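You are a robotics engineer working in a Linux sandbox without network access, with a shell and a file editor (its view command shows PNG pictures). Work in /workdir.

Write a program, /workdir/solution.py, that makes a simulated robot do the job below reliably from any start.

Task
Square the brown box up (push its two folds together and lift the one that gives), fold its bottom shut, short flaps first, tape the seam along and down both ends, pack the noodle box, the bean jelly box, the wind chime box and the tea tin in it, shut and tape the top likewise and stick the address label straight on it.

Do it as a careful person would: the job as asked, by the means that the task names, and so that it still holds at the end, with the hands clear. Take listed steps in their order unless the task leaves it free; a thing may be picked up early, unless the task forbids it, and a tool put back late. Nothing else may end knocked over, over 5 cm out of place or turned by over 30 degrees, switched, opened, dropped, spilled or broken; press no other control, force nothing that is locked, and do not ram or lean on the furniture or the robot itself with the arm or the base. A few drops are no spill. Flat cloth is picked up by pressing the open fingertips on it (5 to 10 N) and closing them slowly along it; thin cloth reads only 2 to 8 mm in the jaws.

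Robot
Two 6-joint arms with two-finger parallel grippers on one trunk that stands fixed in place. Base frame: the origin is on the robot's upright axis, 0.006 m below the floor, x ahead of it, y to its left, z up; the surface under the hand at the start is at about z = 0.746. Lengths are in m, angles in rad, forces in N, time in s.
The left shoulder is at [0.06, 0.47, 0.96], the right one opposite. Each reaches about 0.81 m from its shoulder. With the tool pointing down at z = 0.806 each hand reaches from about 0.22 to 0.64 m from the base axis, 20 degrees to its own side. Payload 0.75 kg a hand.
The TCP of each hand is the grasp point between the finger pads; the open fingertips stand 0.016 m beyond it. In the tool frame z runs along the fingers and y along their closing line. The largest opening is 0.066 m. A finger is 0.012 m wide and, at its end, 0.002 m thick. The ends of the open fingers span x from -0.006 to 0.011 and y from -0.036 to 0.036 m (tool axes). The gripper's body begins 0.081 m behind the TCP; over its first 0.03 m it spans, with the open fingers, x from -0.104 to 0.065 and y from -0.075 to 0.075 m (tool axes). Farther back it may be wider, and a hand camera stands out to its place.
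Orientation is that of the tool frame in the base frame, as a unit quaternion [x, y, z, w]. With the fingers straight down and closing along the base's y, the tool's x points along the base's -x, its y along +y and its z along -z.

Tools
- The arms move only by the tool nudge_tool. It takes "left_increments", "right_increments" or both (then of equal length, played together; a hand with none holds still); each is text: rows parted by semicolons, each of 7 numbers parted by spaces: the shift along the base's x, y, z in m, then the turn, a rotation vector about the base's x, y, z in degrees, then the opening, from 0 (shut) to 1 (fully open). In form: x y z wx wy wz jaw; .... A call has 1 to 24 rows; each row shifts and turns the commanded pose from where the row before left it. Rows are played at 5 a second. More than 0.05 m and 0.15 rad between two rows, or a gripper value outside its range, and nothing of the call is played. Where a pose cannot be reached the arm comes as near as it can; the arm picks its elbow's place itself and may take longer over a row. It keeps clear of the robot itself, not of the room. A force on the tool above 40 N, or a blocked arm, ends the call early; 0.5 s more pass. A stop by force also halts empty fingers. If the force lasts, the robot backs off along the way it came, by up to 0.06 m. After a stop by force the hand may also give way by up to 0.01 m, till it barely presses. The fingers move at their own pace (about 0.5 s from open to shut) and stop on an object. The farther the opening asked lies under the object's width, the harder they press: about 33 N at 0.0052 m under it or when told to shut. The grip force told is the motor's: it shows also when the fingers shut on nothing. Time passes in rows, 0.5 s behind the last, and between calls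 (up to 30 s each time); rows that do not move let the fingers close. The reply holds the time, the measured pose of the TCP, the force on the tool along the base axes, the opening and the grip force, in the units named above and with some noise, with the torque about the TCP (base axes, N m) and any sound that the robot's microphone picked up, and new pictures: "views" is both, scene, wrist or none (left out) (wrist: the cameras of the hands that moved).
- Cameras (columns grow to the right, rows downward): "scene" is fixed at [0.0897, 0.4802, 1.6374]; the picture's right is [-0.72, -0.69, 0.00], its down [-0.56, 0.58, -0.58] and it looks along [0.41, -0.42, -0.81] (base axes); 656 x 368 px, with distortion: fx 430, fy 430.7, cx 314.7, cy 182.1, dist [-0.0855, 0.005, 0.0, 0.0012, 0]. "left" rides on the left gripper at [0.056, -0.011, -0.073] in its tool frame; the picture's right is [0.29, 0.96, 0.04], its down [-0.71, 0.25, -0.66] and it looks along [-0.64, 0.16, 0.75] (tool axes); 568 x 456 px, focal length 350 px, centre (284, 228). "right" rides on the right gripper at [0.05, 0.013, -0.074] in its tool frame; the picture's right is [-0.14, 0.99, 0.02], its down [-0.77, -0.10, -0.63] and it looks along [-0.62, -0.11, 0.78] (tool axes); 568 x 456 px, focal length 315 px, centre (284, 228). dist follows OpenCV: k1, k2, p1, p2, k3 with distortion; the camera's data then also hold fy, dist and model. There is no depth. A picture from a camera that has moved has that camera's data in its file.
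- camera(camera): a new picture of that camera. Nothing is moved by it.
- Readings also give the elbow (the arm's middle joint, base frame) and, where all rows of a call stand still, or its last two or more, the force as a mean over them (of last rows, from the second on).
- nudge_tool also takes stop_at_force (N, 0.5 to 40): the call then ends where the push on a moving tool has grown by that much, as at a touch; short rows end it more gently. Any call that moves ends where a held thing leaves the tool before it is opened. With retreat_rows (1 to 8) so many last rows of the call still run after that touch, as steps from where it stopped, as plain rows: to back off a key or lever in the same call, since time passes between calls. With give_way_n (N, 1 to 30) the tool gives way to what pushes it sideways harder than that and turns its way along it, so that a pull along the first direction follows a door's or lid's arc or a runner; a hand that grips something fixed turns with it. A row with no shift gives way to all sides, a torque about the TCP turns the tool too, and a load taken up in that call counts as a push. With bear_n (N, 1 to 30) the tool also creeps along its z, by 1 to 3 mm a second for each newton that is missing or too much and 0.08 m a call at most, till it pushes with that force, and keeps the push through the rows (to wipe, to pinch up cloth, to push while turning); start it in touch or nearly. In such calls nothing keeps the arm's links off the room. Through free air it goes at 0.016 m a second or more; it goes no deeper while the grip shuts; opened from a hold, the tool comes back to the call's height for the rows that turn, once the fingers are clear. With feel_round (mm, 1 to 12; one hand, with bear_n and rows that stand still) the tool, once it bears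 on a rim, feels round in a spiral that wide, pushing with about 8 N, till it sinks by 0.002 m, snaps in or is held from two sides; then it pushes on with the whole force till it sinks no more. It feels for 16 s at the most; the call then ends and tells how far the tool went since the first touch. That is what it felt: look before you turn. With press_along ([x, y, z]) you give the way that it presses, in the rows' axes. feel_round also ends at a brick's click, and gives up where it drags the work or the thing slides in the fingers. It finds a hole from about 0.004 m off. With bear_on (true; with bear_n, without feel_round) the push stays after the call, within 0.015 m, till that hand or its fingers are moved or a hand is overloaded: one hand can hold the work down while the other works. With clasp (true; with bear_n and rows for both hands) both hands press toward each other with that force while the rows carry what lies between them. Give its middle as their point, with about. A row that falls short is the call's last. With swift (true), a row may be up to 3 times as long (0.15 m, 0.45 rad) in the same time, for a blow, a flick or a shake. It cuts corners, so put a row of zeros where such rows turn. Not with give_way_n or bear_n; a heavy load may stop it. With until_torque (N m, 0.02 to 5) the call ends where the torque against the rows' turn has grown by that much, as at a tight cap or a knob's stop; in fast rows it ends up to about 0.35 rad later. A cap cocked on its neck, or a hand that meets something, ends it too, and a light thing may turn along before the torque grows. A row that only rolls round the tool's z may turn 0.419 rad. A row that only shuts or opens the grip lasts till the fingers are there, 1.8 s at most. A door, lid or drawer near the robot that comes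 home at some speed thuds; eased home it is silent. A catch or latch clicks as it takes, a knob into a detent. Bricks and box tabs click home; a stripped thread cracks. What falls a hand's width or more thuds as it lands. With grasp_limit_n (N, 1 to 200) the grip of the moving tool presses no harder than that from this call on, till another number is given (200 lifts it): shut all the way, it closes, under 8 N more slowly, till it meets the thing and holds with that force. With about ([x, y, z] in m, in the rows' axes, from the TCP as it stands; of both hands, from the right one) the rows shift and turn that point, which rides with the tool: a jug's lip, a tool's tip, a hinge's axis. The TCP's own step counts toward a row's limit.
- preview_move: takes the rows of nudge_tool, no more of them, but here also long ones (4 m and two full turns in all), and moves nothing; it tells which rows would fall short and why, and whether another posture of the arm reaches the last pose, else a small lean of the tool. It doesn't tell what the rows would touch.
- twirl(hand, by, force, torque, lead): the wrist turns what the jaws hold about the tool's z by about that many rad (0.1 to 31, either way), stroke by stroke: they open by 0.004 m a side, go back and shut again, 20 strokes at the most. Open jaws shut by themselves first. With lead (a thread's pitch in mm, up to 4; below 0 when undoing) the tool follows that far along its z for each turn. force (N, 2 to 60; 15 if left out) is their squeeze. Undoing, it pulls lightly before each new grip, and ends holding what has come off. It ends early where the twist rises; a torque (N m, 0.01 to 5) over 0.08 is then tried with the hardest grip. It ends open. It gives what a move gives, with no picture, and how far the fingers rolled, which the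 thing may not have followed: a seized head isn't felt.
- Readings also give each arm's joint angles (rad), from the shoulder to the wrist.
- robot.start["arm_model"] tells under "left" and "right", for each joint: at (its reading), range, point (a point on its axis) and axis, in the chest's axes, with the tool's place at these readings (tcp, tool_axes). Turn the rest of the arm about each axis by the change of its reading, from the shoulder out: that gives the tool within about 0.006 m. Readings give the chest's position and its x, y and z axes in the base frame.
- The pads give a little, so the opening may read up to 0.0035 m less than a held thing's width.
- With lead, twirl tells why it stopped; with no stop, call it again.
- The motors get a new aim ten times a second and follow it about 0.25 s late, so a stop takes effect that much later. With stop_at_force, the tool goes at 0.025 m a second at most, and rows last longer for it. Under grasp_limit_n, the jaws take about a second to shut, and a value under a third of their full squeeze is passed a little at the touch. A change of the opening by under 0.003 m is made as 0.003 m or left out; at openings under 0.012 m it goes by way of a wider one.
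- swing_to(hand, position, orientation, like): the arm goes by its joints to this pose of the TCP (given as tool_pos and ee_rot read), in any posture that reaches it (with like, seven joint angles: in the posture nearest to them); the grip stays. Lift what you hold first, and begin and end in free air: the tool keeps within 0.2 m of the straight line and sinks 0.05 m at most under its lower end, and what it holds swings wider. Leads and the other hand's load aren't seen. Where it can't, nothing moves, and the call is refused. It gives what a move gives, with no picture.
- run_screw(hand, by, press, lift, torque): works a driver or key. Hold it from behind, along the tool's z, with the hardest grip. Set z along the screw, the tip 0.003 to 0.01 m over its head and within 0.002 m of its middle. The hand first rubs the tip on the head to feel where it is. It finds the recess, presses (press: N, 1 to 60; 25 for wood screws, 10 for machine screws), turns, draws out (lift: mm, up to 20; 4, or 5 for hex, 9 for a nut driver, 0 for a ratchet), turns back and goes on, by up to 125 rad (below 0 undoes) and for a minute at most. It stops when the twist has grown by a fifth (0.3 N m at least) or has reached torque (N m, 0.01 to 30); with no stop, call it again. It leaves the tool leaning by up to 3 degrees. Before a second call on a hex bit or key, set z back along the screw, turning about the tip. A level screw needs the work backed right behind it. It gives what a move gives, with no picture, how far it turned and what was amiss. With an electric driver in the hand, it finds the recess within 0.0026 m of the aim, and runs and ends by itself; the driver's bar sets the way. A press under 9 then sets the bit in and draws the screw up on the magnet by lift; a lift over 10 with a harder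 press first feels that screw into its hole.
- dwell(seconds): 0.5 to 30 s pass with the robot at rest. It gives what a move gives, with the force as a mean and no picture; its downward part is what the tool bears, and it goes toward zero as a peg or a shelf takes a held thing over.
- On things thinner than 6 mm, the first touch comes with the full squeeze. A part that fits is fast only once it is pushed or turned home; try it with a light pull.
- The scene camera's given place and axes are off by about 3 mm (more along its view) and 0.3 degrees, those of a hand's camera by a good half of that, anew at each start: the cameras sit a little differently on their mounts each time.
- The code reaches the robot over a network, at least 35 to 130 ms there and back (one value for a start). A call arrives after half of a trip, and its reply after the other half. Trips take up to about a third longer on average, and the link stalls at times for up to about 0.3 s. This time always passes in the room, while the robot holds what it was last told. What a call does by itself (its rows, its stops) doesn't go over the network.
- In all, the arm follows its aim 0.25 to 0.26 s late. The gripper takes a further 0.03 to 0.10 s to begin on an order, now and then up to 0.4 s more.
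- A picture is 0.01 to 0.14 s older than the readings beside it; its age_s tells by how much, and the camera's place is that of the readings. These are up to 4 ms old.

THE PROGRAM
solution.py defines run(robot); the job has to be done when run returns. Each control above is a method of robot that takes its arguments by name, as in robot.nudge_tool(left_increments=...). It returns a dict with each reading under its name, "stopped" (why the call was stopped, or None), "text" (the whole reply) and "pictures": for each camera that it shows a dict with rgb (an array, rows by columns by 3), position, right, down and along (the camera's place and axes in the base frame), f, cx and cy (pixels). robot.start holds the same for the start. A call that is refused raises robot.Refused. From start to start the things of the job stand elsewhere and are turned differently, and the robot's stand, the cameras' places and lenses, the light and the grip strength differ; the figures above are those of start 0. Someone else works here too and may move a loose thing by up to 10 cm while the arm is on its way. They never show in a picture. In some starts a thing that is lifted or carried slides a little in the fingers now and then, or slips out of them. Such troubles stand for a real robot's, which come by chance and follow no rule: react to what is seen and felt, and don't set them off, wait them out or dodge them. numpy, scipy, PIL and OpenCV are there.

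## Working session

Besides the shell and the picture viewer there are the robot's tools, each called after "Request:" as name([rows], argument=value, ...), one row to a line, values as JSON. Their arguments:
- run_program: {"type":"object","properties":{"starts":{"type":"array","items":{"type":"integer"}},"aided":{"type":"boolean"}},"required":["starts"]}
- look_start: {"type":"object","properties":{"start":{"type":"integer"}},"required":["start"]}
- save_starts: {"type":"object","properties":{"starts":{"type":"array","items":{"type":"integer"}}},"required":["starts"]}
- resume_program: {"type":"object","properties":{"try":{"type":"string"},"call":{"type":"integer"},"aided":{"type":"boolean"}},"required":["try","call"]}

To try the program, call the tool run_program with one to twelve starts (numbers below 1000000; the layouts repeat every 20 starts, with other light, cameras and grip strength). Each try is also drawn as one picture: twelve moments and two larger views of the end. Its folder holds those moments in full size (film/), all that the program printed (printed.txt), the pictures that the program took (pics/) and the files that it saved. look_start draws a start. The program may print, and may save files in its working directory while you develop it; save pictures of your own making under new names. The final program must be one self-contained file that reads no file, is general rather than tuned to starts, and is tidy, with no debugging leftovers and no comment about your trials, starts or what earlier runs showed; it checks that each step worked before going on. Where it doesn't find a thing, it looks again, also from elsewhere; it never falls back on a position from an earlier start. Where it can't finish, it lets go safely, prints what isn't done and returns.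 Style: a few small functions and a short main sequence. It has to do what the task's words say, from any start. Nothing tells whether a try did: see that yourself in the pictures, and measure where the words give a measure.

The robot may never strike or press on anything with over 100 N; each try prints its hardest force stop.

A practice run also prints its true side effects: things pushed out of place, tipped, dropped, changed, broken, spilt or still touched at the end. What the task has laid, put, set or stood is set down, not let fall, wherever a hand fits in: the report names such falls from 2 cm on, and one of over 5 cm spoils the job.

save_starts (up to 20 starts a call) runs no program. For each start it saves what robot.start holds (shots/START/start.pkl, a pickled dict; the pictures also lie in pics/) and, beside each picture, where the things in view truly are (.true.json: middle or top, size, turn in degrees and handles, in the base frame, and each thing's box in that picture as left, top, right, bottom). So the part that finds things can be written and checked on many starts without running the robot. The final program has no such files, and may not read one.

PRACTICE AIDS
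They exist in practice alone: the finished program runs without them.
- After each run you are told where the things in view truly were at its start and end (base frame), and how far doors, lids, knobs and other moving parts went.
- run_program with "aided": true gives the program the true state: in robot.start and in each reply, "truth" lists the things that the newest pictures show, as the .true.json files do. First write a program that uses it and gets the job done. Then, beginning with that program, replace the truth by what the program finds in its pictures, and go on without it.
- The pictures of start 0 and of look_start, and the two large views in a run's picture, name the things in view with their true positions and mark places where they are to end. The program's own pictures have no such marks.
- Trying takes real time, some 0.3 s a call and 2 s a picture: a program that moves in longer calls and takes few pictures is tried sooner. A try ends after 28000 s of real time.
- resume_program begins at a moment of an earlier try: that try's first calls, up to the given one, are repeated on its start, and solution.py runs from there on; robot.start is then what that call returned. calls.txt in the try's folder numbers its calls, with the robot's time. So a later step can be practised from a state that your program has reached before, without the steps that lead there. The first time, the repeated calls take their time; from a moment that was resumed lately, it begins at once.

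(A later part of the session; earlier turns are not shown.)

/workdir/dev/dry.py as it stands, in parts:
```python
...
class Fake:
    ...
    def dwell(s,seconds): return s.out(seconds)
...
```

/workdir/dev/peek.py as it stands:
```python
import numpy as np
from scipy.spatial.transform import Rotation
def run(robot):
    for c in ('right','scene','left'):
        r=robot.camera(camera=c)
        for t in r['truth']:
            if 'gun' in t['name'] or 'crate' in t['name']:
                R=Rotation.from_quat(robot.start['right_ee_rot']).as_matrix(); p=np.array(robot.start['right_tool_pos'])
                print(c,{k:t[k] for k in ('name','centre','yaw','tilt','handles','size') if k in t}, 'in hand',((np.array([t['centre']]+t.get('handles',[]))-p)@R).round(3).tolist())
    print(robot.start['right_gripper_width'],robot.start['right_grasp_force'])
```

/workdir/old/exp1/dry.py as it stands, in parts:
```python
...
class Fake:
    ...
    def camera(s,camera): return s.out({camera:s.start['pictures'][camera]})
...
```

View /workdir/tmp/a.png

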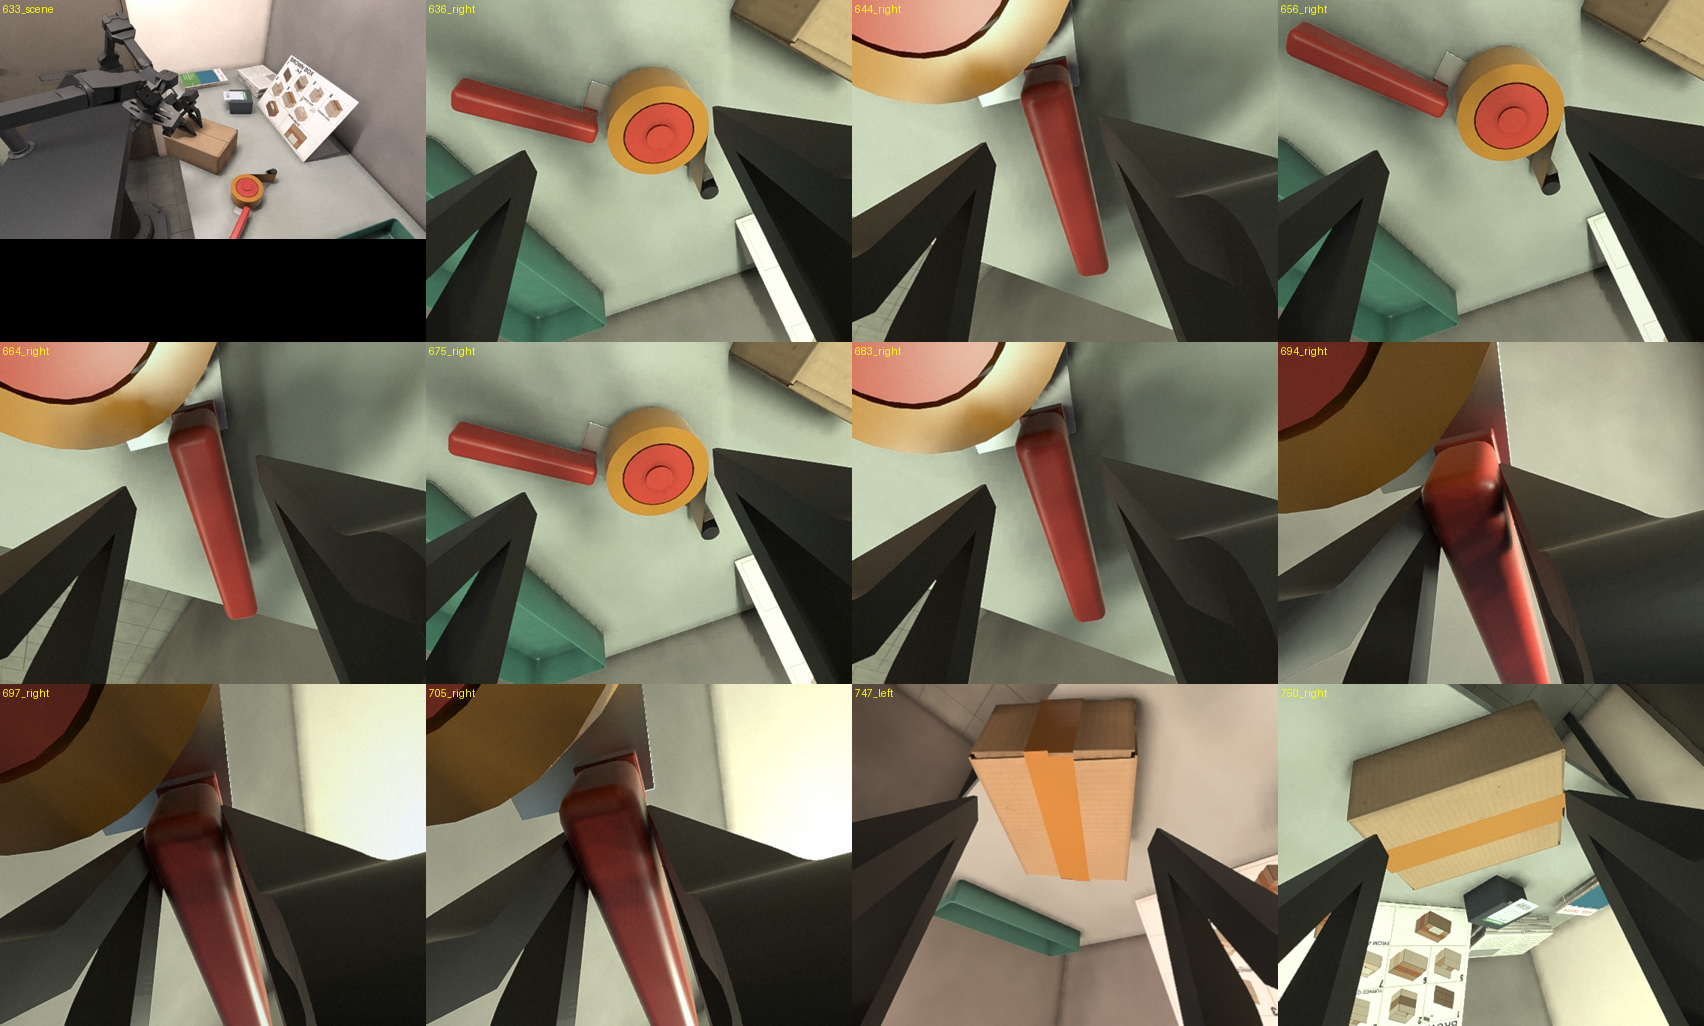

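```bash
cd /workdir && cp solution.py tmp/built_185.py && cat > solution.py <<'EOF'
import numpy as np
def run(robot):
    print(robot.start['text'][:1500])
    for k in range(2):
      for c in ('right','scene','left'):
        r=robot.camera(camera=c)
        for t in r['truth']:
            if 'gun' in t['name']:
                print(c,{k:t[k] for k in ('name','centre','yaw','tilt','handles') if k in t})
      print(robot.dwell(seconds=1)['text'][-300:])
EOF
```

```text
(no output)
```

Request:
resume_program(try="186_start314", call=684, aided=true)

```text
start 314: the program ran to its end; ended at 1427 s after 8 calls; force stops 0; side effects: gift gun on the floor; picture: runs/187_start314/film.png
truly, at the start (base frame, m): brown box middle [0.49, 0.052, 0.737], turned -87.0 degrees; noodle box middle [0.544, 0.285, 0.751], turned 17.0 degrees; brown box inside top [0.445, 0.049, 0.818], turned -87.0 degrees; bean jelly box middle [0.428, 0.285, 0.75], turned -62.0 degrees; wind chime box middle [0.629, 0.416, 0.761], turned 140.0 degrees; tea tin middle [0.455, -0.286, 0.768], turned -91.0 degrees; address label middle [0.674, 0.254, 0.81], turned -100.0 degrees; brown box back bottom flap middle [0.408, -0.113, 0.746], turned to 0.0 degrees (shut 90.0, open 0.0); brown box right bottom flap middle [0.413, -0.148, 0.739], turned to -0.0 degrees (shut 90.0, open 0.0); brown box front bottom flap middle [0.399, 0.047, 0.737], turned to 0.0 degrees (shut 90.0, open 0.0); brown box left bottom flap middle [0.4, 0.082, 0.743], turned to 0.0 degrees (shut 90.0, open 0.0); brown box back wall middle [0.499, -0.108, 0.746], turned to 178.0 degrees (shut 90.0, open 0.0); brown box right wall middle [0.501, -0.143, 0.739], turned to 2.0 degrees (shut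 90.0, open 0.0); brown box left wall middle [0.488, 0.087, 0.743], turned to 2.0 degrees (shut 90.0, open 0.0); brown box back top flap middle [0.59, -0.103, 0.746], turned to 0.0 degrees (shut 90.0, open 0.0); magazine bundle middle [0.555, 0.552, 0.751], turned -82.0 degrees
truly, at the end (base frame, m): brown box middle [0.52, 0.036, 0.787], turned -36.0 degrees; address label middle [0.674, 0.254, 0.81], turned -100.0 degrees; brown box front top flap middle [0.496, 0.003, 0.838], turned to 89.9 degrees (shut 90.0, open 0.0); brown box back top flap middle [0.442, -0.06, 0.838], turned to 89.9 degrees (shut 90.0, open 0.0); brown box right top flap middle [0.532, -0.072, 0.834], turned to 89.7 degrees (shut 90.0, open 0.0); brown box right wall middle [0.564, -0.097, 0.787], turned to 92.2 degrees (shut 90.0, open 0.0); brown box back wall middle [0.419, -0.093, 0.787], turned to 87.8 degrees (shut 90.0, open 0.0); label feeder middle [0.699, 0.25, 0.772], turned -100.0 degrees; recycling crate middle [0.759, -0.559, 0.77], turned -85.0 degrees; box leaflet middle [0.921, 0.058, 0.867], turned -83.0 degrees
truly, parts that move: brown box back bottom flap turns from 90 (shut) to 0 (open) degrees: 0 at the start, 0 to 90.3 on the way, 90 at the end; brown box right bottom flap turns from 90 (shut) to 0 (open) degrees: -0 at the start, -0 to 147.6 on the way, 89.7 at the end; brown box front bottom flap turns from 90 (shut) to 0 (open) degrees: 0 at the start, -1.3 to 90.3 on the way, 90 at the end; brown box left bottom flap turns from 90 (shut) to 0 (open) degrees: 0 at the start, 0 to 148.1 on the way, 89.7 at the end; brown box back wall turns from 90 (shut) to 0 (open) degrees: 178 at the start, 45 to 178 on the way, 87.8 at the end; brown box right wall turns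 from 90 (shut) to 0 (open) degrees: 2 at the start, 2 to 135 on the way, 92.2 at the end; brown box left wall turns from 90 (shut) to 0 (open) degrees: 2 at the start, 2 to 135 on the way, 92.2 at the end; brown box back top flap turns from 90 (shut) to 0 (open) degrees: 0 at the start, -86 to 90.4 on the way, 89.9 at the end
clock: 1423.8
left_tool_pos: [0.505, 0.0431, 0.8897]
left_ee_rot: [0.655, 0.588, -0.324, 0.346]
left_contact_force: [0.1, -1.1, 0.1]
left_torque: [0.12, -0.18, 0.11]
left_gripper_width: 0.0
left_grasp_force: 16.8
left_joint angles: [0.525, 0.766, 0.0, 1.274, -1.97, -0.916, 1.307]
left_elbow: [0.277, 0.344, 1.1352]
right_tool_pos: [0.4857, -0.3204, 0.8263]
right_ee_rot: [0.889, 0.436, -0.129, -0.061]
right_contact_force: [-1.8, -0.8, -1.3]
right_torque: [0.03, -0.05, -0.01]
right_gripper_width: 0.0
right_grasp_force: 16.8
right_joint angles: [0.302, 0.691, 0.0, 1.347, 0.082, 1.379, 2.503]
right_elbow: [0.286, -0.3989, 1.153]
right joints allow a turn about the tool's z of: [0.524, -5.411]
chest position: [-0.0001, -0.0, 0.9601]
chest axes: [[1.0, 0.0, 0.0], [0.0, 1.0, 0.0], [0.0, 0.0, 1.0]]
heard: thud
stopped in row 7 (right hand): the held thing left the tool; the commanded pose is now the measured one
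2, -0.25]
right_torque: [0.06, -0.1, 0.01]
right_gripper_width: 0.0
right_grasp_force: 16.5
right_joint angles: [0.302, 0.691, 0.0, 1.347, 0.082, 1.379, 2.503]
right_elbow: [0.286, -0.3989, 1.153]
chest position: [-0.0001, -0.0, 0.9601]
chest axes: [[1.0, 0.0, 0.0], [0.0, 1.0, 0.0], [0.0, 0.0, 1.0]]
8, -0.39]
right_torque: [0.0, -0.05, 0.01]
right_gripper_width: 0.0
right_grasp_force: 16.5
right_joint angles: [0.302, 0.691, 0.0, 1.347, 0.082, 1.379, 2.503]
right_elbow: [0.286, -0.3989, 1.153]
chest position: [-0.0001, -0.0, 0.9601]
chest axes: [[1.0, 0.0, 0.0], [0.0, 1.0, 0.0], [0.0, 0.0, 1.0]]
```

```bash
cd /workdir && cp dev/peek.py solution.py && cat >> solution.py <<'EOF'
    print(robot.start['right_tool_pos'], robot.start['right_ee_rot'])
EOF
tail -3 solution.py
```

```text
                print(c,{k:t[k] for k in ('name','centre','yaw','tilt','handles','size') if k in t}, 'in hand',((np.array([t['centre']]+t.get('handles',[]))-p)@R).round(3).tolist())
    print(robot.start['right_gripper_width'],robot.start['right_grasp_force'])
    print(robot.start['right_tool_pos'], robot.start['right_ee_rot'])
```

Request:
resume_program(try="186_start314", call=683, aided=true)

```text
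start 314: the program ran to its end; ended at 1422 s after 3 calls; force stops 0; side effects: gift gun is still touched; picture: runs/188_start314/film.png
truly, at the start (base frame, m): brown box middle [0.49, 0.052, 0.737], turned -87.0 degrees; noodle box middle [0.544, 0.285, 0.751], turned 17.0 degrees; brown box inside top [0.445, 0.049, 0.818], turned -87.0 degrees; bean jelly box middle [0.428, 0.285, 0.75], turned -62.0 degrees; wind chime box middle [0.629, 0.416, 0.761], turned 140.0 degrees; tea tin middle [0.455, -0.286, 0.768], turned -91.0 degrees; address label middle [0.674, 0.254, 0.81], turned -100.0 degrees; brown box back bottom flap middle [0.408, -0.113, 0.746], turned to 0.0 degrees (shut 90.0, open 0.0); brown box right bottom flap middle [0.413, -0.148, 0.739], turned to -0.0 degrees (shut 90.0, open 0.0); brown box front bottom flap middle [0.399, 0.047, 0.737], turned to 0.0 degrees (shut 90.0, open 0.0); brown box left bottom flap middle [0.4, 0.082, 0.743], turned to 0.0 degrees (shut 90.0, open 0.0); brown box back wall middle [0.499, -0.108, 0.746], turned to 178.0 degrees (shut 90.0, open 0.0); brown box right wall middle [0.501, -0.143, 0.739], turned to 2.0 degrees (shut 90.0, open 0.0); brown box left wall middle [0.488, 0.087, 0.743], turned to 2.0 degrees (shut 90.0, open 0.0); brown box back top flap middle [0.59, -0.103, 0.746], turned to 0.0 degrees (shut 90.0, open 0.0); magazine bundle middle [0.555, 0.552, 0.751], turned -82.0 degrees
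truly, at the end (base frame, m): brown box middle [0.52, 0.036, 0.787], turned -36.0 degrees; address label middle [0.674, 0.254, 0.81], turned -100.0 degrees; brown box front top flap middle [0.496, 0.003, 0.838], turned to 89.9 degrees (shut 90.0, open 0.0); red tape gun middle [0.379, -0.289, 0.811], turned 123.0 degrees; brown box back top flap middle [0.442, -0.06, 0.838], turned to 89.9 degrees (shut 90.0, open 0.0); brown box right top flap middle [0.532, -0.072, 0.834], turned to 89.7 degrees (shut 90.0, open 0.0); brown box right wall middle [0.564, -0.097, 0.787], turned to 92.2 degrees (shut 90.0, open 0.0); brown box back wall middle [0.419, -0.093, 0.787], turned to 87.8 degrees (shut 90.0, open 0.0); label feeder middle [0.699, 0.25, 0.772], turned -100.0 degrees; box leaflet middle [0.921, 0.058, 0.867], turned -83.0 degrees; recycling crate middle [0.759, -0.559, 0.77], turned -85.0 degrees
truly, parts that move: brown box back bottom flap turns from 90 (shut) to 0 (open) degrees: 0 at the start, 0 to 90.3 on the way, 90 at the end; brown box right bottom flap turns from 90 (shut) to 0 (open) degrees: -0 at the start, -0 to 147.6 on the way, 89.7 at the end; brown box front bottom flap turns from 90 (shut) to 0 (open) degrees: 0 at the start, -1.3 to 90.3 on the way, 90 at the end; brown box left bottom flap turns from 90 (shut) to 0 (open) degrees: 0 at the start, 0 to 148.1 on the way, 89.7 at the end; brown box back wall turns from 90 (shut) to 0 (open) degrees: 178 at the start, 45 to 178 on the way, 87.8 at the end; brown box right wall turns from 90 (shut) to 0 (open) degrees: 2 at the start, 2 to 135 on the way, 92.2 at the end; brown box left wall turns from 90 (shut) to 0 (open) degrees: 2 at the start, 2 to 135 on the way, 92.2 at the end; brown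 box back top flap turns from 90 (shut) to 0 (open) degrees: 0 at the start, -86 to 90.4 on the way, 89.9 at the end
right {'name': 'red tape gun', 'centre': [0.379, -0.289, 0.811], 'yaw': 123.0, 'tilt': 79, 'handles': [[0.417, -0.335, 0.885]], 'size': [0.307, 0.125, 0.058]} in hand [[0.022, -0.02, 0.054], [-0.02, 0.006, -0.027]]
scene {'name': 'red tape gun', 'centre': [0.379, -0.289, 0.811], 'yaw': 123.0, 'tilt': 79, 'handles': [[0.417, -0.335, 0.885]], 'size': [0.307, 0.125, 0.058]} in hand [[0.022, -0.02, 0.054], [-0.02, 0.006, -0.027]]
left {'name': 'red tape gun', 'centre': [0.379, -0.289, 0.811], 'yaw': 123.0, 'tilt': 79, 'handles': [[0.417, -0.335, 0.885]], 'size': [0.307, 0.125, 0.058]} in hand [[0.022, -0.02, 0.054], [-0.02, 0.006, -0.027]]
left {'name': 'recycling crate', 'centre': [0.759, -0.559, 0.77], 'yaw': -85.0, 'tilt': 0, 'size': [0.17, 0.464, 0.07]} in hand [[-0.008, 0.428, -0.079]]
0.0262 21.4
[0.4089, -0.3159, 0.8575] [0.853, 0.458, -0.231, -0.094]
```

```bash
cd /workdir && cp tmp/built_185.py solution.py; cat dev/dry.py dry.sh; cat dev/tr.py; cat dev/gundrift.py; ls ckpt | wc -l; tail -5 ckpt/index.txt
```

```text
"""Kinematics-only run with true places: python3 dev/dry.py first last [layouts]"""
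import sys,os,time; sys.path.insert(0,'/workdir/dev'); sys.path.insert(0,'/workdir')
os.makedirs('/workdir/tmp/dry',exist_ok=True); os.chdir('/workdir/tmp/dry')
import lab; from data import *
import solution, tr; tr.TRACE.clear()
tr.log=lambda *a: OUT.append(' '.join(map(str,a)).strip()); tr.VERBOSE='-v' in sys.argv; args=[a for a in sys.argv[1:] if a!='-v']
class Fake:
    class Refused(Exception): pass
    def __init__(s,start): s.start=start; s.state=dict(start); s.t=0; s.n=0; s.truth={}
    def out(s,dt):
        s.t+=dt; s.n+=1
        for a in s.b.arms:
            s.state[a.name+'_joint angles']=np.insert(a.wanted,2,0); s.state[a.name+'_gripper_width']=a.opening; s.state[a.name+'_grasp_force']=22
            if a.opening==0:
                for t in s.b.things.values():
                    if norm(apply(t.T,t.kind.hold(t.size) if t.kind is not LABEL else (0,0,9))-apply(a.aim,TIP[:3,3]))<.035: s.state[a.name+'_gripper_width']=t.blocks()[-1].size[1]
                if a.cargo: s.state[a.name+'_gripper_width']=a.width
        return dict(s.state,text='',stopped=None)
    def swing_to(s,**k): return s.out(2)
    def nudge_tool(s,**k): return s.out(.6+max(v.count(';')+1 for v in k.values() if isinstance(v,str))/5)
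    def dwell(s,seconds): return s.out(seconds)
Bench.snap=lambda b,arm=None: None
Bench.locate=lambda b,kind,views,near=None,**k:(b.things[kind],1)
Bench.refine=lambda b,t,*a:(t,1)
def fb(b,**k):
    for a in b.free_arms():
        b.look(a,b.box.T[:3,3],0,45,.38)
    return b.box
Bench.find_box=fb
if os.path.exists('/workdir/dev/dry_more.py'): exec(open('/workdir/dev/dry_more.py').read())
names=list(solution.steps); QUIET=[]
CACHE=args[0][0]=='+'; args[0]=args[0].lstrip('+')
if ':' in args[0]: first,args[0]=args[0].split(':'); QUIET=names[:names.index(first)]
if 'square' in QUIET: solution.steps['square']=lambda b: setattr(b,'box',lying_carton(*(apply(b.box.T,(.1,0,0))[:2]*(0,1)+(b.work_spot[0],0)),b.table[2,3],yaw_of(b.box.T),90))
SURVEYS={int(l.split()[1].split('start')[1])%20:l.split()[1] for l in open('/workdir/ckpt/index.txt') if l.startswith('survey')}
for s in map(int,args[1:] or range(20)):
    OUT=[]; f=Fake(pickle.load(open(f'/workdir/shots/{s%20}/start.pkl','rb'))); b=f.b=Bench(f); t0=time.time(); o=ckpt('survey',SURVEYS[s%20]); M=BASE; o.find_clutter(unpickle(f'/workdir/runs/{SURVEYS[s%20]}/scan.pkl')[0])
    if s>=20 or os.environ.get('SEED'):
        g=np.random.default_rng(s+1000*int(os.environ.get('SEED',0))); M=turn(Z,g.uniform(-7,6))@shift(g.uniform(.21,.37),g.uniform(-.02,.02),g.uniform(.73,.752))@inv(o.table); OUT.append('edge %.2f'%(M@o.table)[0,3])
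    b.box=o.box.at(M@o.box.T); b.table=M@o.table; b.things={k:t.moved(M) for k,t in o.things.items()}; b.clutter=apply(M,o.clutter)
    if s>=100: made_up(b,s); b.robot=None; dump((b,{k:v for k,v in f.state.items() if k!='pictures'}),f'{s}_survey.pkl'); b.robot=f
    for a in b.arms: b.swing(a,PARKED)
    try:
        if CACHE: name='load'; b,f.state=unpickle(f'{s}_{QUIET[-1]}.pkl'); b.robot=f; f.b=b
        for name in names[len(QUIET) if CACHE else 1:names.index(args[0])+1]:
            k=len(OUT); solution.steps[name](b)
            b.robot=None; dump((b,{k:v for k,v in f.state.items() if k!='pictures'}),f'{s}_{name}.pkl'); b.robot=f
            OUT[:]=[o for o in OUT if not o.startswith(('>','width')+('aside','to [','by [','bring','slide')*(not tr.VERBOSE))]
            if len(OUT)>k: OUT.insert(k,f'[{name}]')
            if name in QUIET and name!='lay': del OUT[k:]
    except Exception as e: OUT.append(f'FAIL [{name}] {e} @'+'>'.join(x.name for x in traceback.extract_tb(e.__traceback__) if '/src/' in x.filename))
    print(s,'t=%.0f cpu=%.0f'%(f.t,time.time()-t0),' | '.join(OUT),flush=True)
#!/bin/bash
# all layouts on two processors
cd /workdir; export OMP_NUM_THREADS=1 OPENBLAS_NUM_THREADS=1
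python3 dev/dry.py "$@" 0 1 2 3 4 5 6 7 8 9 > tmp/d0.txt 2>&1 & python3 dev/dry.py "$@" 10 11 12 13 14 15 16 17 18 19 > tmp/d1.txt 2>&1; wait; cat tmp/d0.txt tmp/d1.txt | sed 's/ q=\[[^]]*\];//g; s/plan //g; s/open=0.0/o/g; s/ d=0.[0-9]*//g; s/t=[0-9]* cpu=//; s/ | /|/g; s/strain/s/g; s/gap 30@0//g; s/card 30@0//g; s/the \([a-z]*\) hand has no room or no reach//' | cut -c1-${W:-400}
"""Wraps the program's functions so that they log against the truth."""
import sys,time; sys.path.insert(0,'/workdir/dev')
import lab; from lab import *
TRUE={'noodle box':('noodle box',90,180),'bean jelly box':('bean jelly box',90,180),'wind chime box':('wind chime box',0,90),'tea tin':('tea tin',0,1e-3),'tape gun':('red tape gun',0,360),'address label':('address label',0,360)}
def wrapm(owner,name):
    def deco(f):
        old=getattr(owner,name); setattr(owner,name,lambda *a,**k:f(old,*a,**k))
    return deco
def off(b,t):
    n,dy,per=TRUE[t.kind.name]; tr=b.robot.truth.get(n)
    return f"{n.split()[-2]} {np.r_[(t.T[:2,3]-tr['centre'][:2])*1e3,wrap(yaw_of(t.T)-tr['yaw']-dy,per)].round().astype(int)}" if tr else n
def short(c): return ' '.join(f"{k[:4]}={v:.3g}" if np.isscalar(v) else '' for k,v in (c or {}).items())
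LAST={}
lab.print=lambda *a,**k: print(*a,**k) if k else log('  >',*[np.round(x,4) if isinstance(x,(float,np.ndarray)) else x for x in a])
@wrapm(lab,'fit')
def _(old,views,blocks_of,guess,doubt,colour,hidden,*a,**k):
    r=old(views,blocks_of,guess,doubt,colour,hidden,*a,**k); LAST.setdefault('fits',[]).append((r,views,blocks_of(r.values),hidden)); return r
def keep(b,tag):
    F=LAST.pop('fits',[])
    if F: r,views,blocks,hidden=max(F,key=lambda f:f[0].share); dump((r,[strip(v) for v in views],blocks,b),'fit_%03d_%s.pkl'%(b.robot.n,tag))
    return [int(f[0].share*100) for f in F]
def strip(v):
    w=View.__new__(View); w.__dict__={k:x for k,x in v.__dict__.items() if k not in('rgb','tint','lightness')}; return w
@wrapm(Bench,'locate')
def _(old,b,kind,views,near=None,**k):
    LAST.pop('fits',0); t,s=old(b,kind,views,near,**k); log('  locate',off(b,t),'%.2f'%s,'near' if near else '')
    if near or s<.6: keep(b,kind.name.split()[-2])
    return t,s
@wrapm(Bench,'calibrate')
def _(old,b,views):
    r=old(b,views); from data import true_flatbox
    if b.robot.truth: log('  cal',((r.values[:4]-true_flatbox(b.robot.truth))*(1e3,1e3,1e3,1)).round(1),'%.2f'%r.share)
    dump(([strip(v) for v in views],b,b.robot.truth),'scan.pkl'); keep(b,'cal'); return r
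@wrapm(Bench,'find_box')
def _(old,b,*a,**k):
    LAST.pop('fits',0); before=b.box
    try: return old(b,*a,**k)
    finally:
        s=f"  box {keep(b,'box')} moved {((b.box.T-before.T)[:2,3]*1e3).round()} {wrap(yaw_of(b.box.T)-yaw_of(before.T)):.0f} c={b.box.corner:.0f} {b.box.upper.round().astype(int)}"
        if b.robot.truth:
            T,c=true_box(b.robot); s+=f" err {((b.box.T-T)[:3,3]*1e3).round()} {wrap(yaw_of(b.box.T)-yaw_of(T),180):.1f} "+flaps_txt(b.robot.truth)
        log(s)
def flaps_txt(T):
    g=lambda n:'%.0f'%T[n]['now'] if n in T else '?'
    return 'c='+g('brown box left wall')+''.join(f" {e[0]}["+' '.join(g(f'brown box {w} {e} flap') for w in('right','back','left','front'))+']' for e in('bottom','top'))
@wrapm(Motion,'call')
def _(old,m,control,arms=(),**k):
    try: return old(m,control,arms,**k)
    except Trouble as e: log('  !',m.robot.n,str(e)[:150]); raise
PERSIST=True
def logged(step,b):
    try: step(b)
    except Trouble as e: log('RETRY',b.robot.n,repr(e)[:100],'>'.join(f'{x.name}:{x.lineno}' for x in traceback.extract_tb(e.__traceback__) if '/src/' in x.filename)); raise
@wrapm(lab,'tape_seam')
def _(old,b):
    save(b,'shut2' if b.box.lower.min()>45 else 'shut1'); old(b)
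@wrapm(lab,'overbend')
def _(old,b,*a):
    save(b,'pushed'); return old(b,*a)
def runner(steps,last=None):
    @guard
    def run(robot):
        if robot.start['clock']<.01:
            spy=Spy(robot); spy.truth={t['name']:t for t in robot.start.get('truth',[])}; b=Bench(spy); todo=list(steps)
        else:
            b,name=load(robot); name=dict(pushed='lay',long='shut1',see='bottom',flip='turn2').get(name,name)
            if name in('shut1','shut2'):
                name='bottom' if name=='shut1' else 'top'; first=[lab.tape_seam]
                persist(b,partial(logged,lambda b:(first.pop() if first else steps[name])(b))); save(b,name)
                if name==last: return
            todo=list(steps)[list(steps).index(name)+1:]
        for name in todo:
            persist(b,partial(logged,steps[name])) if PERSIST else steps[name](b)
            save(b,name)
            if name=='gun': withdraw(b)
            if name==last: break
    return run
@wrapm(Bench,'reach')
def _(old,b,arm,plan):
    if plan.cost>float(os.environ.get('MIN',.7)) or VERBOSE and plan.cost and plan.way and len(plan.way)>1: log(f'  plan {arm.name} {plan.cost:.2f}',short(plan.choice),why(b,arm,plan))
    return old(b,arm,plan)
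VERBOSE=False
def why(b,arm,plan):
    if plan.q is None or not plan.way or plan.cost<.3: return ''
    Q=list(itertools.accumulate(plan.way[1:], lambda near, T: arm.ik(T, near), initial=plan.q)); k=int(np.argmax([arm.strain(q) for q in Q]))
    G=[clearance(arm.hand_points(T,plan.opening),b.room()+[k for k in b.loose() if min(k.gaps(np.array([apply(W,TIP[:3,3]) for W in plan.way])))>0]) for T in plan.way]
    C=[clearance(apply(T,(lambda p:p[p[:,2]<-.03])(hand_skin(round(plan.opening,3)))),b.carton()) for T in plan.way]
    return f"(card {min(C)*1e3:.0f}@{np.argmin(C)} strain {arm.strain(Q[k]):.2f}@{k}/{len(Q)} d={norm(arm.links(Q[k])[1]-arm.shoulder):.3f} q={Q[k].round(1)}; gap {min(G)*1e3:.0f}@{np.argmin(G)})"
@wrapm(Bench,'refine')
def _(old,b,thing,views,*a):
    if a: LAST.pop('fits',0)
    t,s=old(b,thing,views,*a)
    if a: log('  close',off(b,t),'z%.0f'%((t.T[2,3]-b.robot.truth.get(TRUE[t.kind.name][0],{}).get('foot_top_z',[0])[0])*1e3),keep(b,'close'),'change',((t.T-thing.T)[:2,3]*1e3).round(1))
    return t,s
@wrapm(lab,'slide_gun')
def _(old,b,points):
    T=b.things[GUN].T; log('  slide gun'); old(b,points); log('  by',(b.things[GUN].T-T)[:2,3])
@wrapm(lab,'set_aside')
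def _(old,b,k,*r):
    log('  aside' if r else '  bring',k.name[:9],b.things[k].T[:2,3].round(2)); old(b,k,*r); log('  to',b.things[k].T[:2,3].round(2))
@wrapm(lab,'check_gun')
def _(old,b,**k):
    LAST.pop('fits',0)
    try: old(b,**k)
    finally:
        if 'fits' in LAST:
            r=max((f[0] for f in LAST['fits']),key=lambda r:r.share); log('  hold',keep(b,'hold'),(r.values*([1e3]*3+[57.3]*3)).round(1))
TRACE={}   # every, cams, upto: split slow moves and log after each part
def tipof(a,T=BASE): return (apply(inv(T)@a.at,TIP[:3,3])*1e3).round().astype(int)
@wrapm(Motion,'move')
def _(old,m,ways,speed=.1):
    n=len(next(iter(ways.values())))
    if not TRACE or speed>=.1: return old(m,ways,speed)
    k=TRACE.get('every',1)
    for i in range(0,n,k):
        old(m,{a:w[i:i+k] for a,w in ways.items()},speed); r=m.call('dwell',seconds=.5)
        T,c=true_box(m.robot,TRACE.get('cams',('scene',)))
        if 'show' in TRACE: log(f'   {min(i+k,n)}/{n} #{m.robot.n}',TRACE['show'](m,T,c,r))
        else: log(f'   {min(i+k,n)}/{n} #{m.robot.n}',flaps_txt(m.robot.truth),T[:3,3].round(3),'%.0f'%yaw_of(T),T[2,:3].round(2),*[f"{a.name[0]}{err(a).round().astype(int)}{np.round(r[a.name+'_contact_force']).astype(int)}" for a in ways])
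        TRACE['upto']=TRACE.get('upto',99)-1
        if TRACE['upto']<=0: raise Trouble('trace over')
def show_tape(m,T,c,r):
    T=T@turn(X,180*(T[2,2]<0)); R=m.right; t=m.robot.truth['red tape gun']; H=R.at@inv(grasp(hold_on(Thing(GUN,BASE,GUN.size),180),0)); v=np.subtract(t['centre'],t['handles'][0])@H[:3,:3]
    tw=np.degrees(np.arctan2(v[1],v[0]))-9.5; dr=np.degrees(v[2]/.095); G=pose(t['centre'],H[:3,:3])@turn(Y,-dr)@turn(Z,tw); P=apply(inv(T)@G,ROLLER.T[:3,3]-(0,0,.029))
    M=apply(inv(m.box.T)@R.at@R.held.T,ROLLER.T[:3,3]); sl=apply(inv(H),apply(G,GUN.hold(0)-(0,0,.029))+(m.box.T-T)[:3,3])-GUN.hold(0)
    I=lambda v:np.round(np.multiply(v,1e3)).astype(int)
    return f"rol {I(P-(0,0,TOP))} mod {I(M-P)} slid {I(sl)} tw {tw:.0f} dr {dr:.0f} tilt {t['tilt']} w {R.width*1e3:.1f} sq {R.squeeze:.0f} tq {np.dot(r['right_torque'],R.at[:3,2]):.2f} box {I((inv(m.box.T)@T)[:3,3])} {wrap(yaw_of(T)-yaw_of(m.box.T),180):.0f} up {T[2,:2].round(2)} L {tipof(m.left,m.box.T)}"
class Done(Exception): pass
def until_prepared(f):
    def step(b):
        old=lab.prepare
        def new(*a,**k): old(*a,**k); raise Done
        lab.prepare=new
        try: f(b)
        except Done: pass
        finally: lab.prepare=old
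    return step
def show_fold(m,T,c,r):
    I=lambda v:np.round(np.multiply(v,1e3),1); z=m.robot.truth['noodle box']['foot_top_z'][0]; F=apply(T,[s*vec(.115+.08*cos(c),.08*sin(c),0) for s in(-1,1)]); G=turn(Z,-yaw_of(T))[:3,:3]
    return f"c={c:.1f} fold {F[0,:2].round(3)} z {I(F[:,2]-z)} tips-fold "+' '.join(f"{I(G@(apply(a.at,(-.002,0,.016))-f))} e{err(a).round()}" for a,f in zip(m.arms,F))+f" F {[round(r[a.name+'_contact_force'][1]) for a in m.arms]} tilt {T[2,2]:.2f}"
Motion.heard=[]; Bench.gun_place=None; Bench.gun_home=BASE; Arm.busy=False; Arm.held=None
@wrapm(lab,'label_error')
def _(old,b,place,slope):
    LAST.pop('fits',0); E=BASE
    try: E=old(b,place,slope); return E
    finally:
        s=f"  label {keep(b,'label')} {(E[:2,3]*1e3).round()} {yaw_of(E):.1f}"
        if b.robot.truth:
            T,c=true_box(b.robot); T=T@turn(X,180*(T[2,2]<0)); t=b.robot.truth['address label']
            s+=f" true {(apply(inv(T@LABEL_PLACE),t['centre'])*1e3).round()} {wrap(t['yaw']-yaw_of(T@LABEL_PLACE)):.1f} tilt {t['tilt']} {t['foot_top_z']}"
        log(s)
def after_prepare(nth=1,**opts):
    old=lab.prepare; n=[0]
    def new(*a,**k):
        TRACE.clear(); r=old(*a,**k); n[0]+=1
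        if n[0]>=nth: TRACE.update(opts)
        return r
    lab.prepare=new
@wrapm(Arm,'route')
def _(old,a,q,blocks,tight=False):
    if tight: log('  tight',a.name,'>'.join(x.name for x in traceback.extract_stack() if '/src/' in x.filename and 'b_arm' not in x.filename and x.name not in('reach','persist')))
    return old(a,q,blocks,tight)
@wrapm(lab,'note_gun_moved')
def _(old,b):
    old(b); log('  gun home',(b.gun_home[:2,3]*1e3).round(),'%.0f'%yaw_of(b.gun_home))
@wrapm(Bench,'locate_leaning')
def _(old,b,near,views):
    t,s=old(b,near,views); log('  leaning',t.kind.name,apply(t.T,(0,0,.029)).round(3),'yaw %.0f tilt %.0f share %.2f'%(yaw_of(t.T),np.degrees(np.arccos(t.T[2,2])),s),thing(b.robot,TRUE[t.kind.name][0])); return t,s
@wrapm(Arm,'carry')
def _(old,a,thing=None):
    old(a,thing)
    if thing and sys._getframe(2).f_code.co_name=='take': log('  width %+.1f'%((a.width-np.ptp(a.cargo[-1].corners[:,1]))*1e3))
import sys,pickle,glob,os; sys.path.insert(0,'/workdir/dev')
from lab import *
import lab
idx=[l.split() for l in open('/workdir/ckpt/index.txt')]
for d in sys.argv[1:]:
    run=os.path.basename(d); out=[]; g0=None
    for name,r,n,k in idx:
        if r!=run: continue
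        b,n,truth,_=unpickle('/workdir/ckpt/%s.pkl'%k)
        g=truth.get('red tape gun')
        if not g: continue
        v=np.r_[np.array(g['centre'][:2])*1e3,g['yaw']]
        if g0 is None: g0=v; last=v
        if np.abs(v-last).max()>1.5: out.append(f"{name}{(v-g0).round().astype(int)}"); last=v
    print(run,g0.round(),'F=%.0f'%0,*out)
1432
gun 183_start73 755 1490.8_1.4578_1.2203_7.0550
label 183_start74 736 1439.5_1.4873_1.2543_6.7850
label 183_start82 786 1541.5_1.4587_1.2748_7.0830
gun 183_start82 812 1578.0_1.9253_0.8698_5.1940
gun 184_start74 760 1477.9_1.9297_1.0907_5.3390
```

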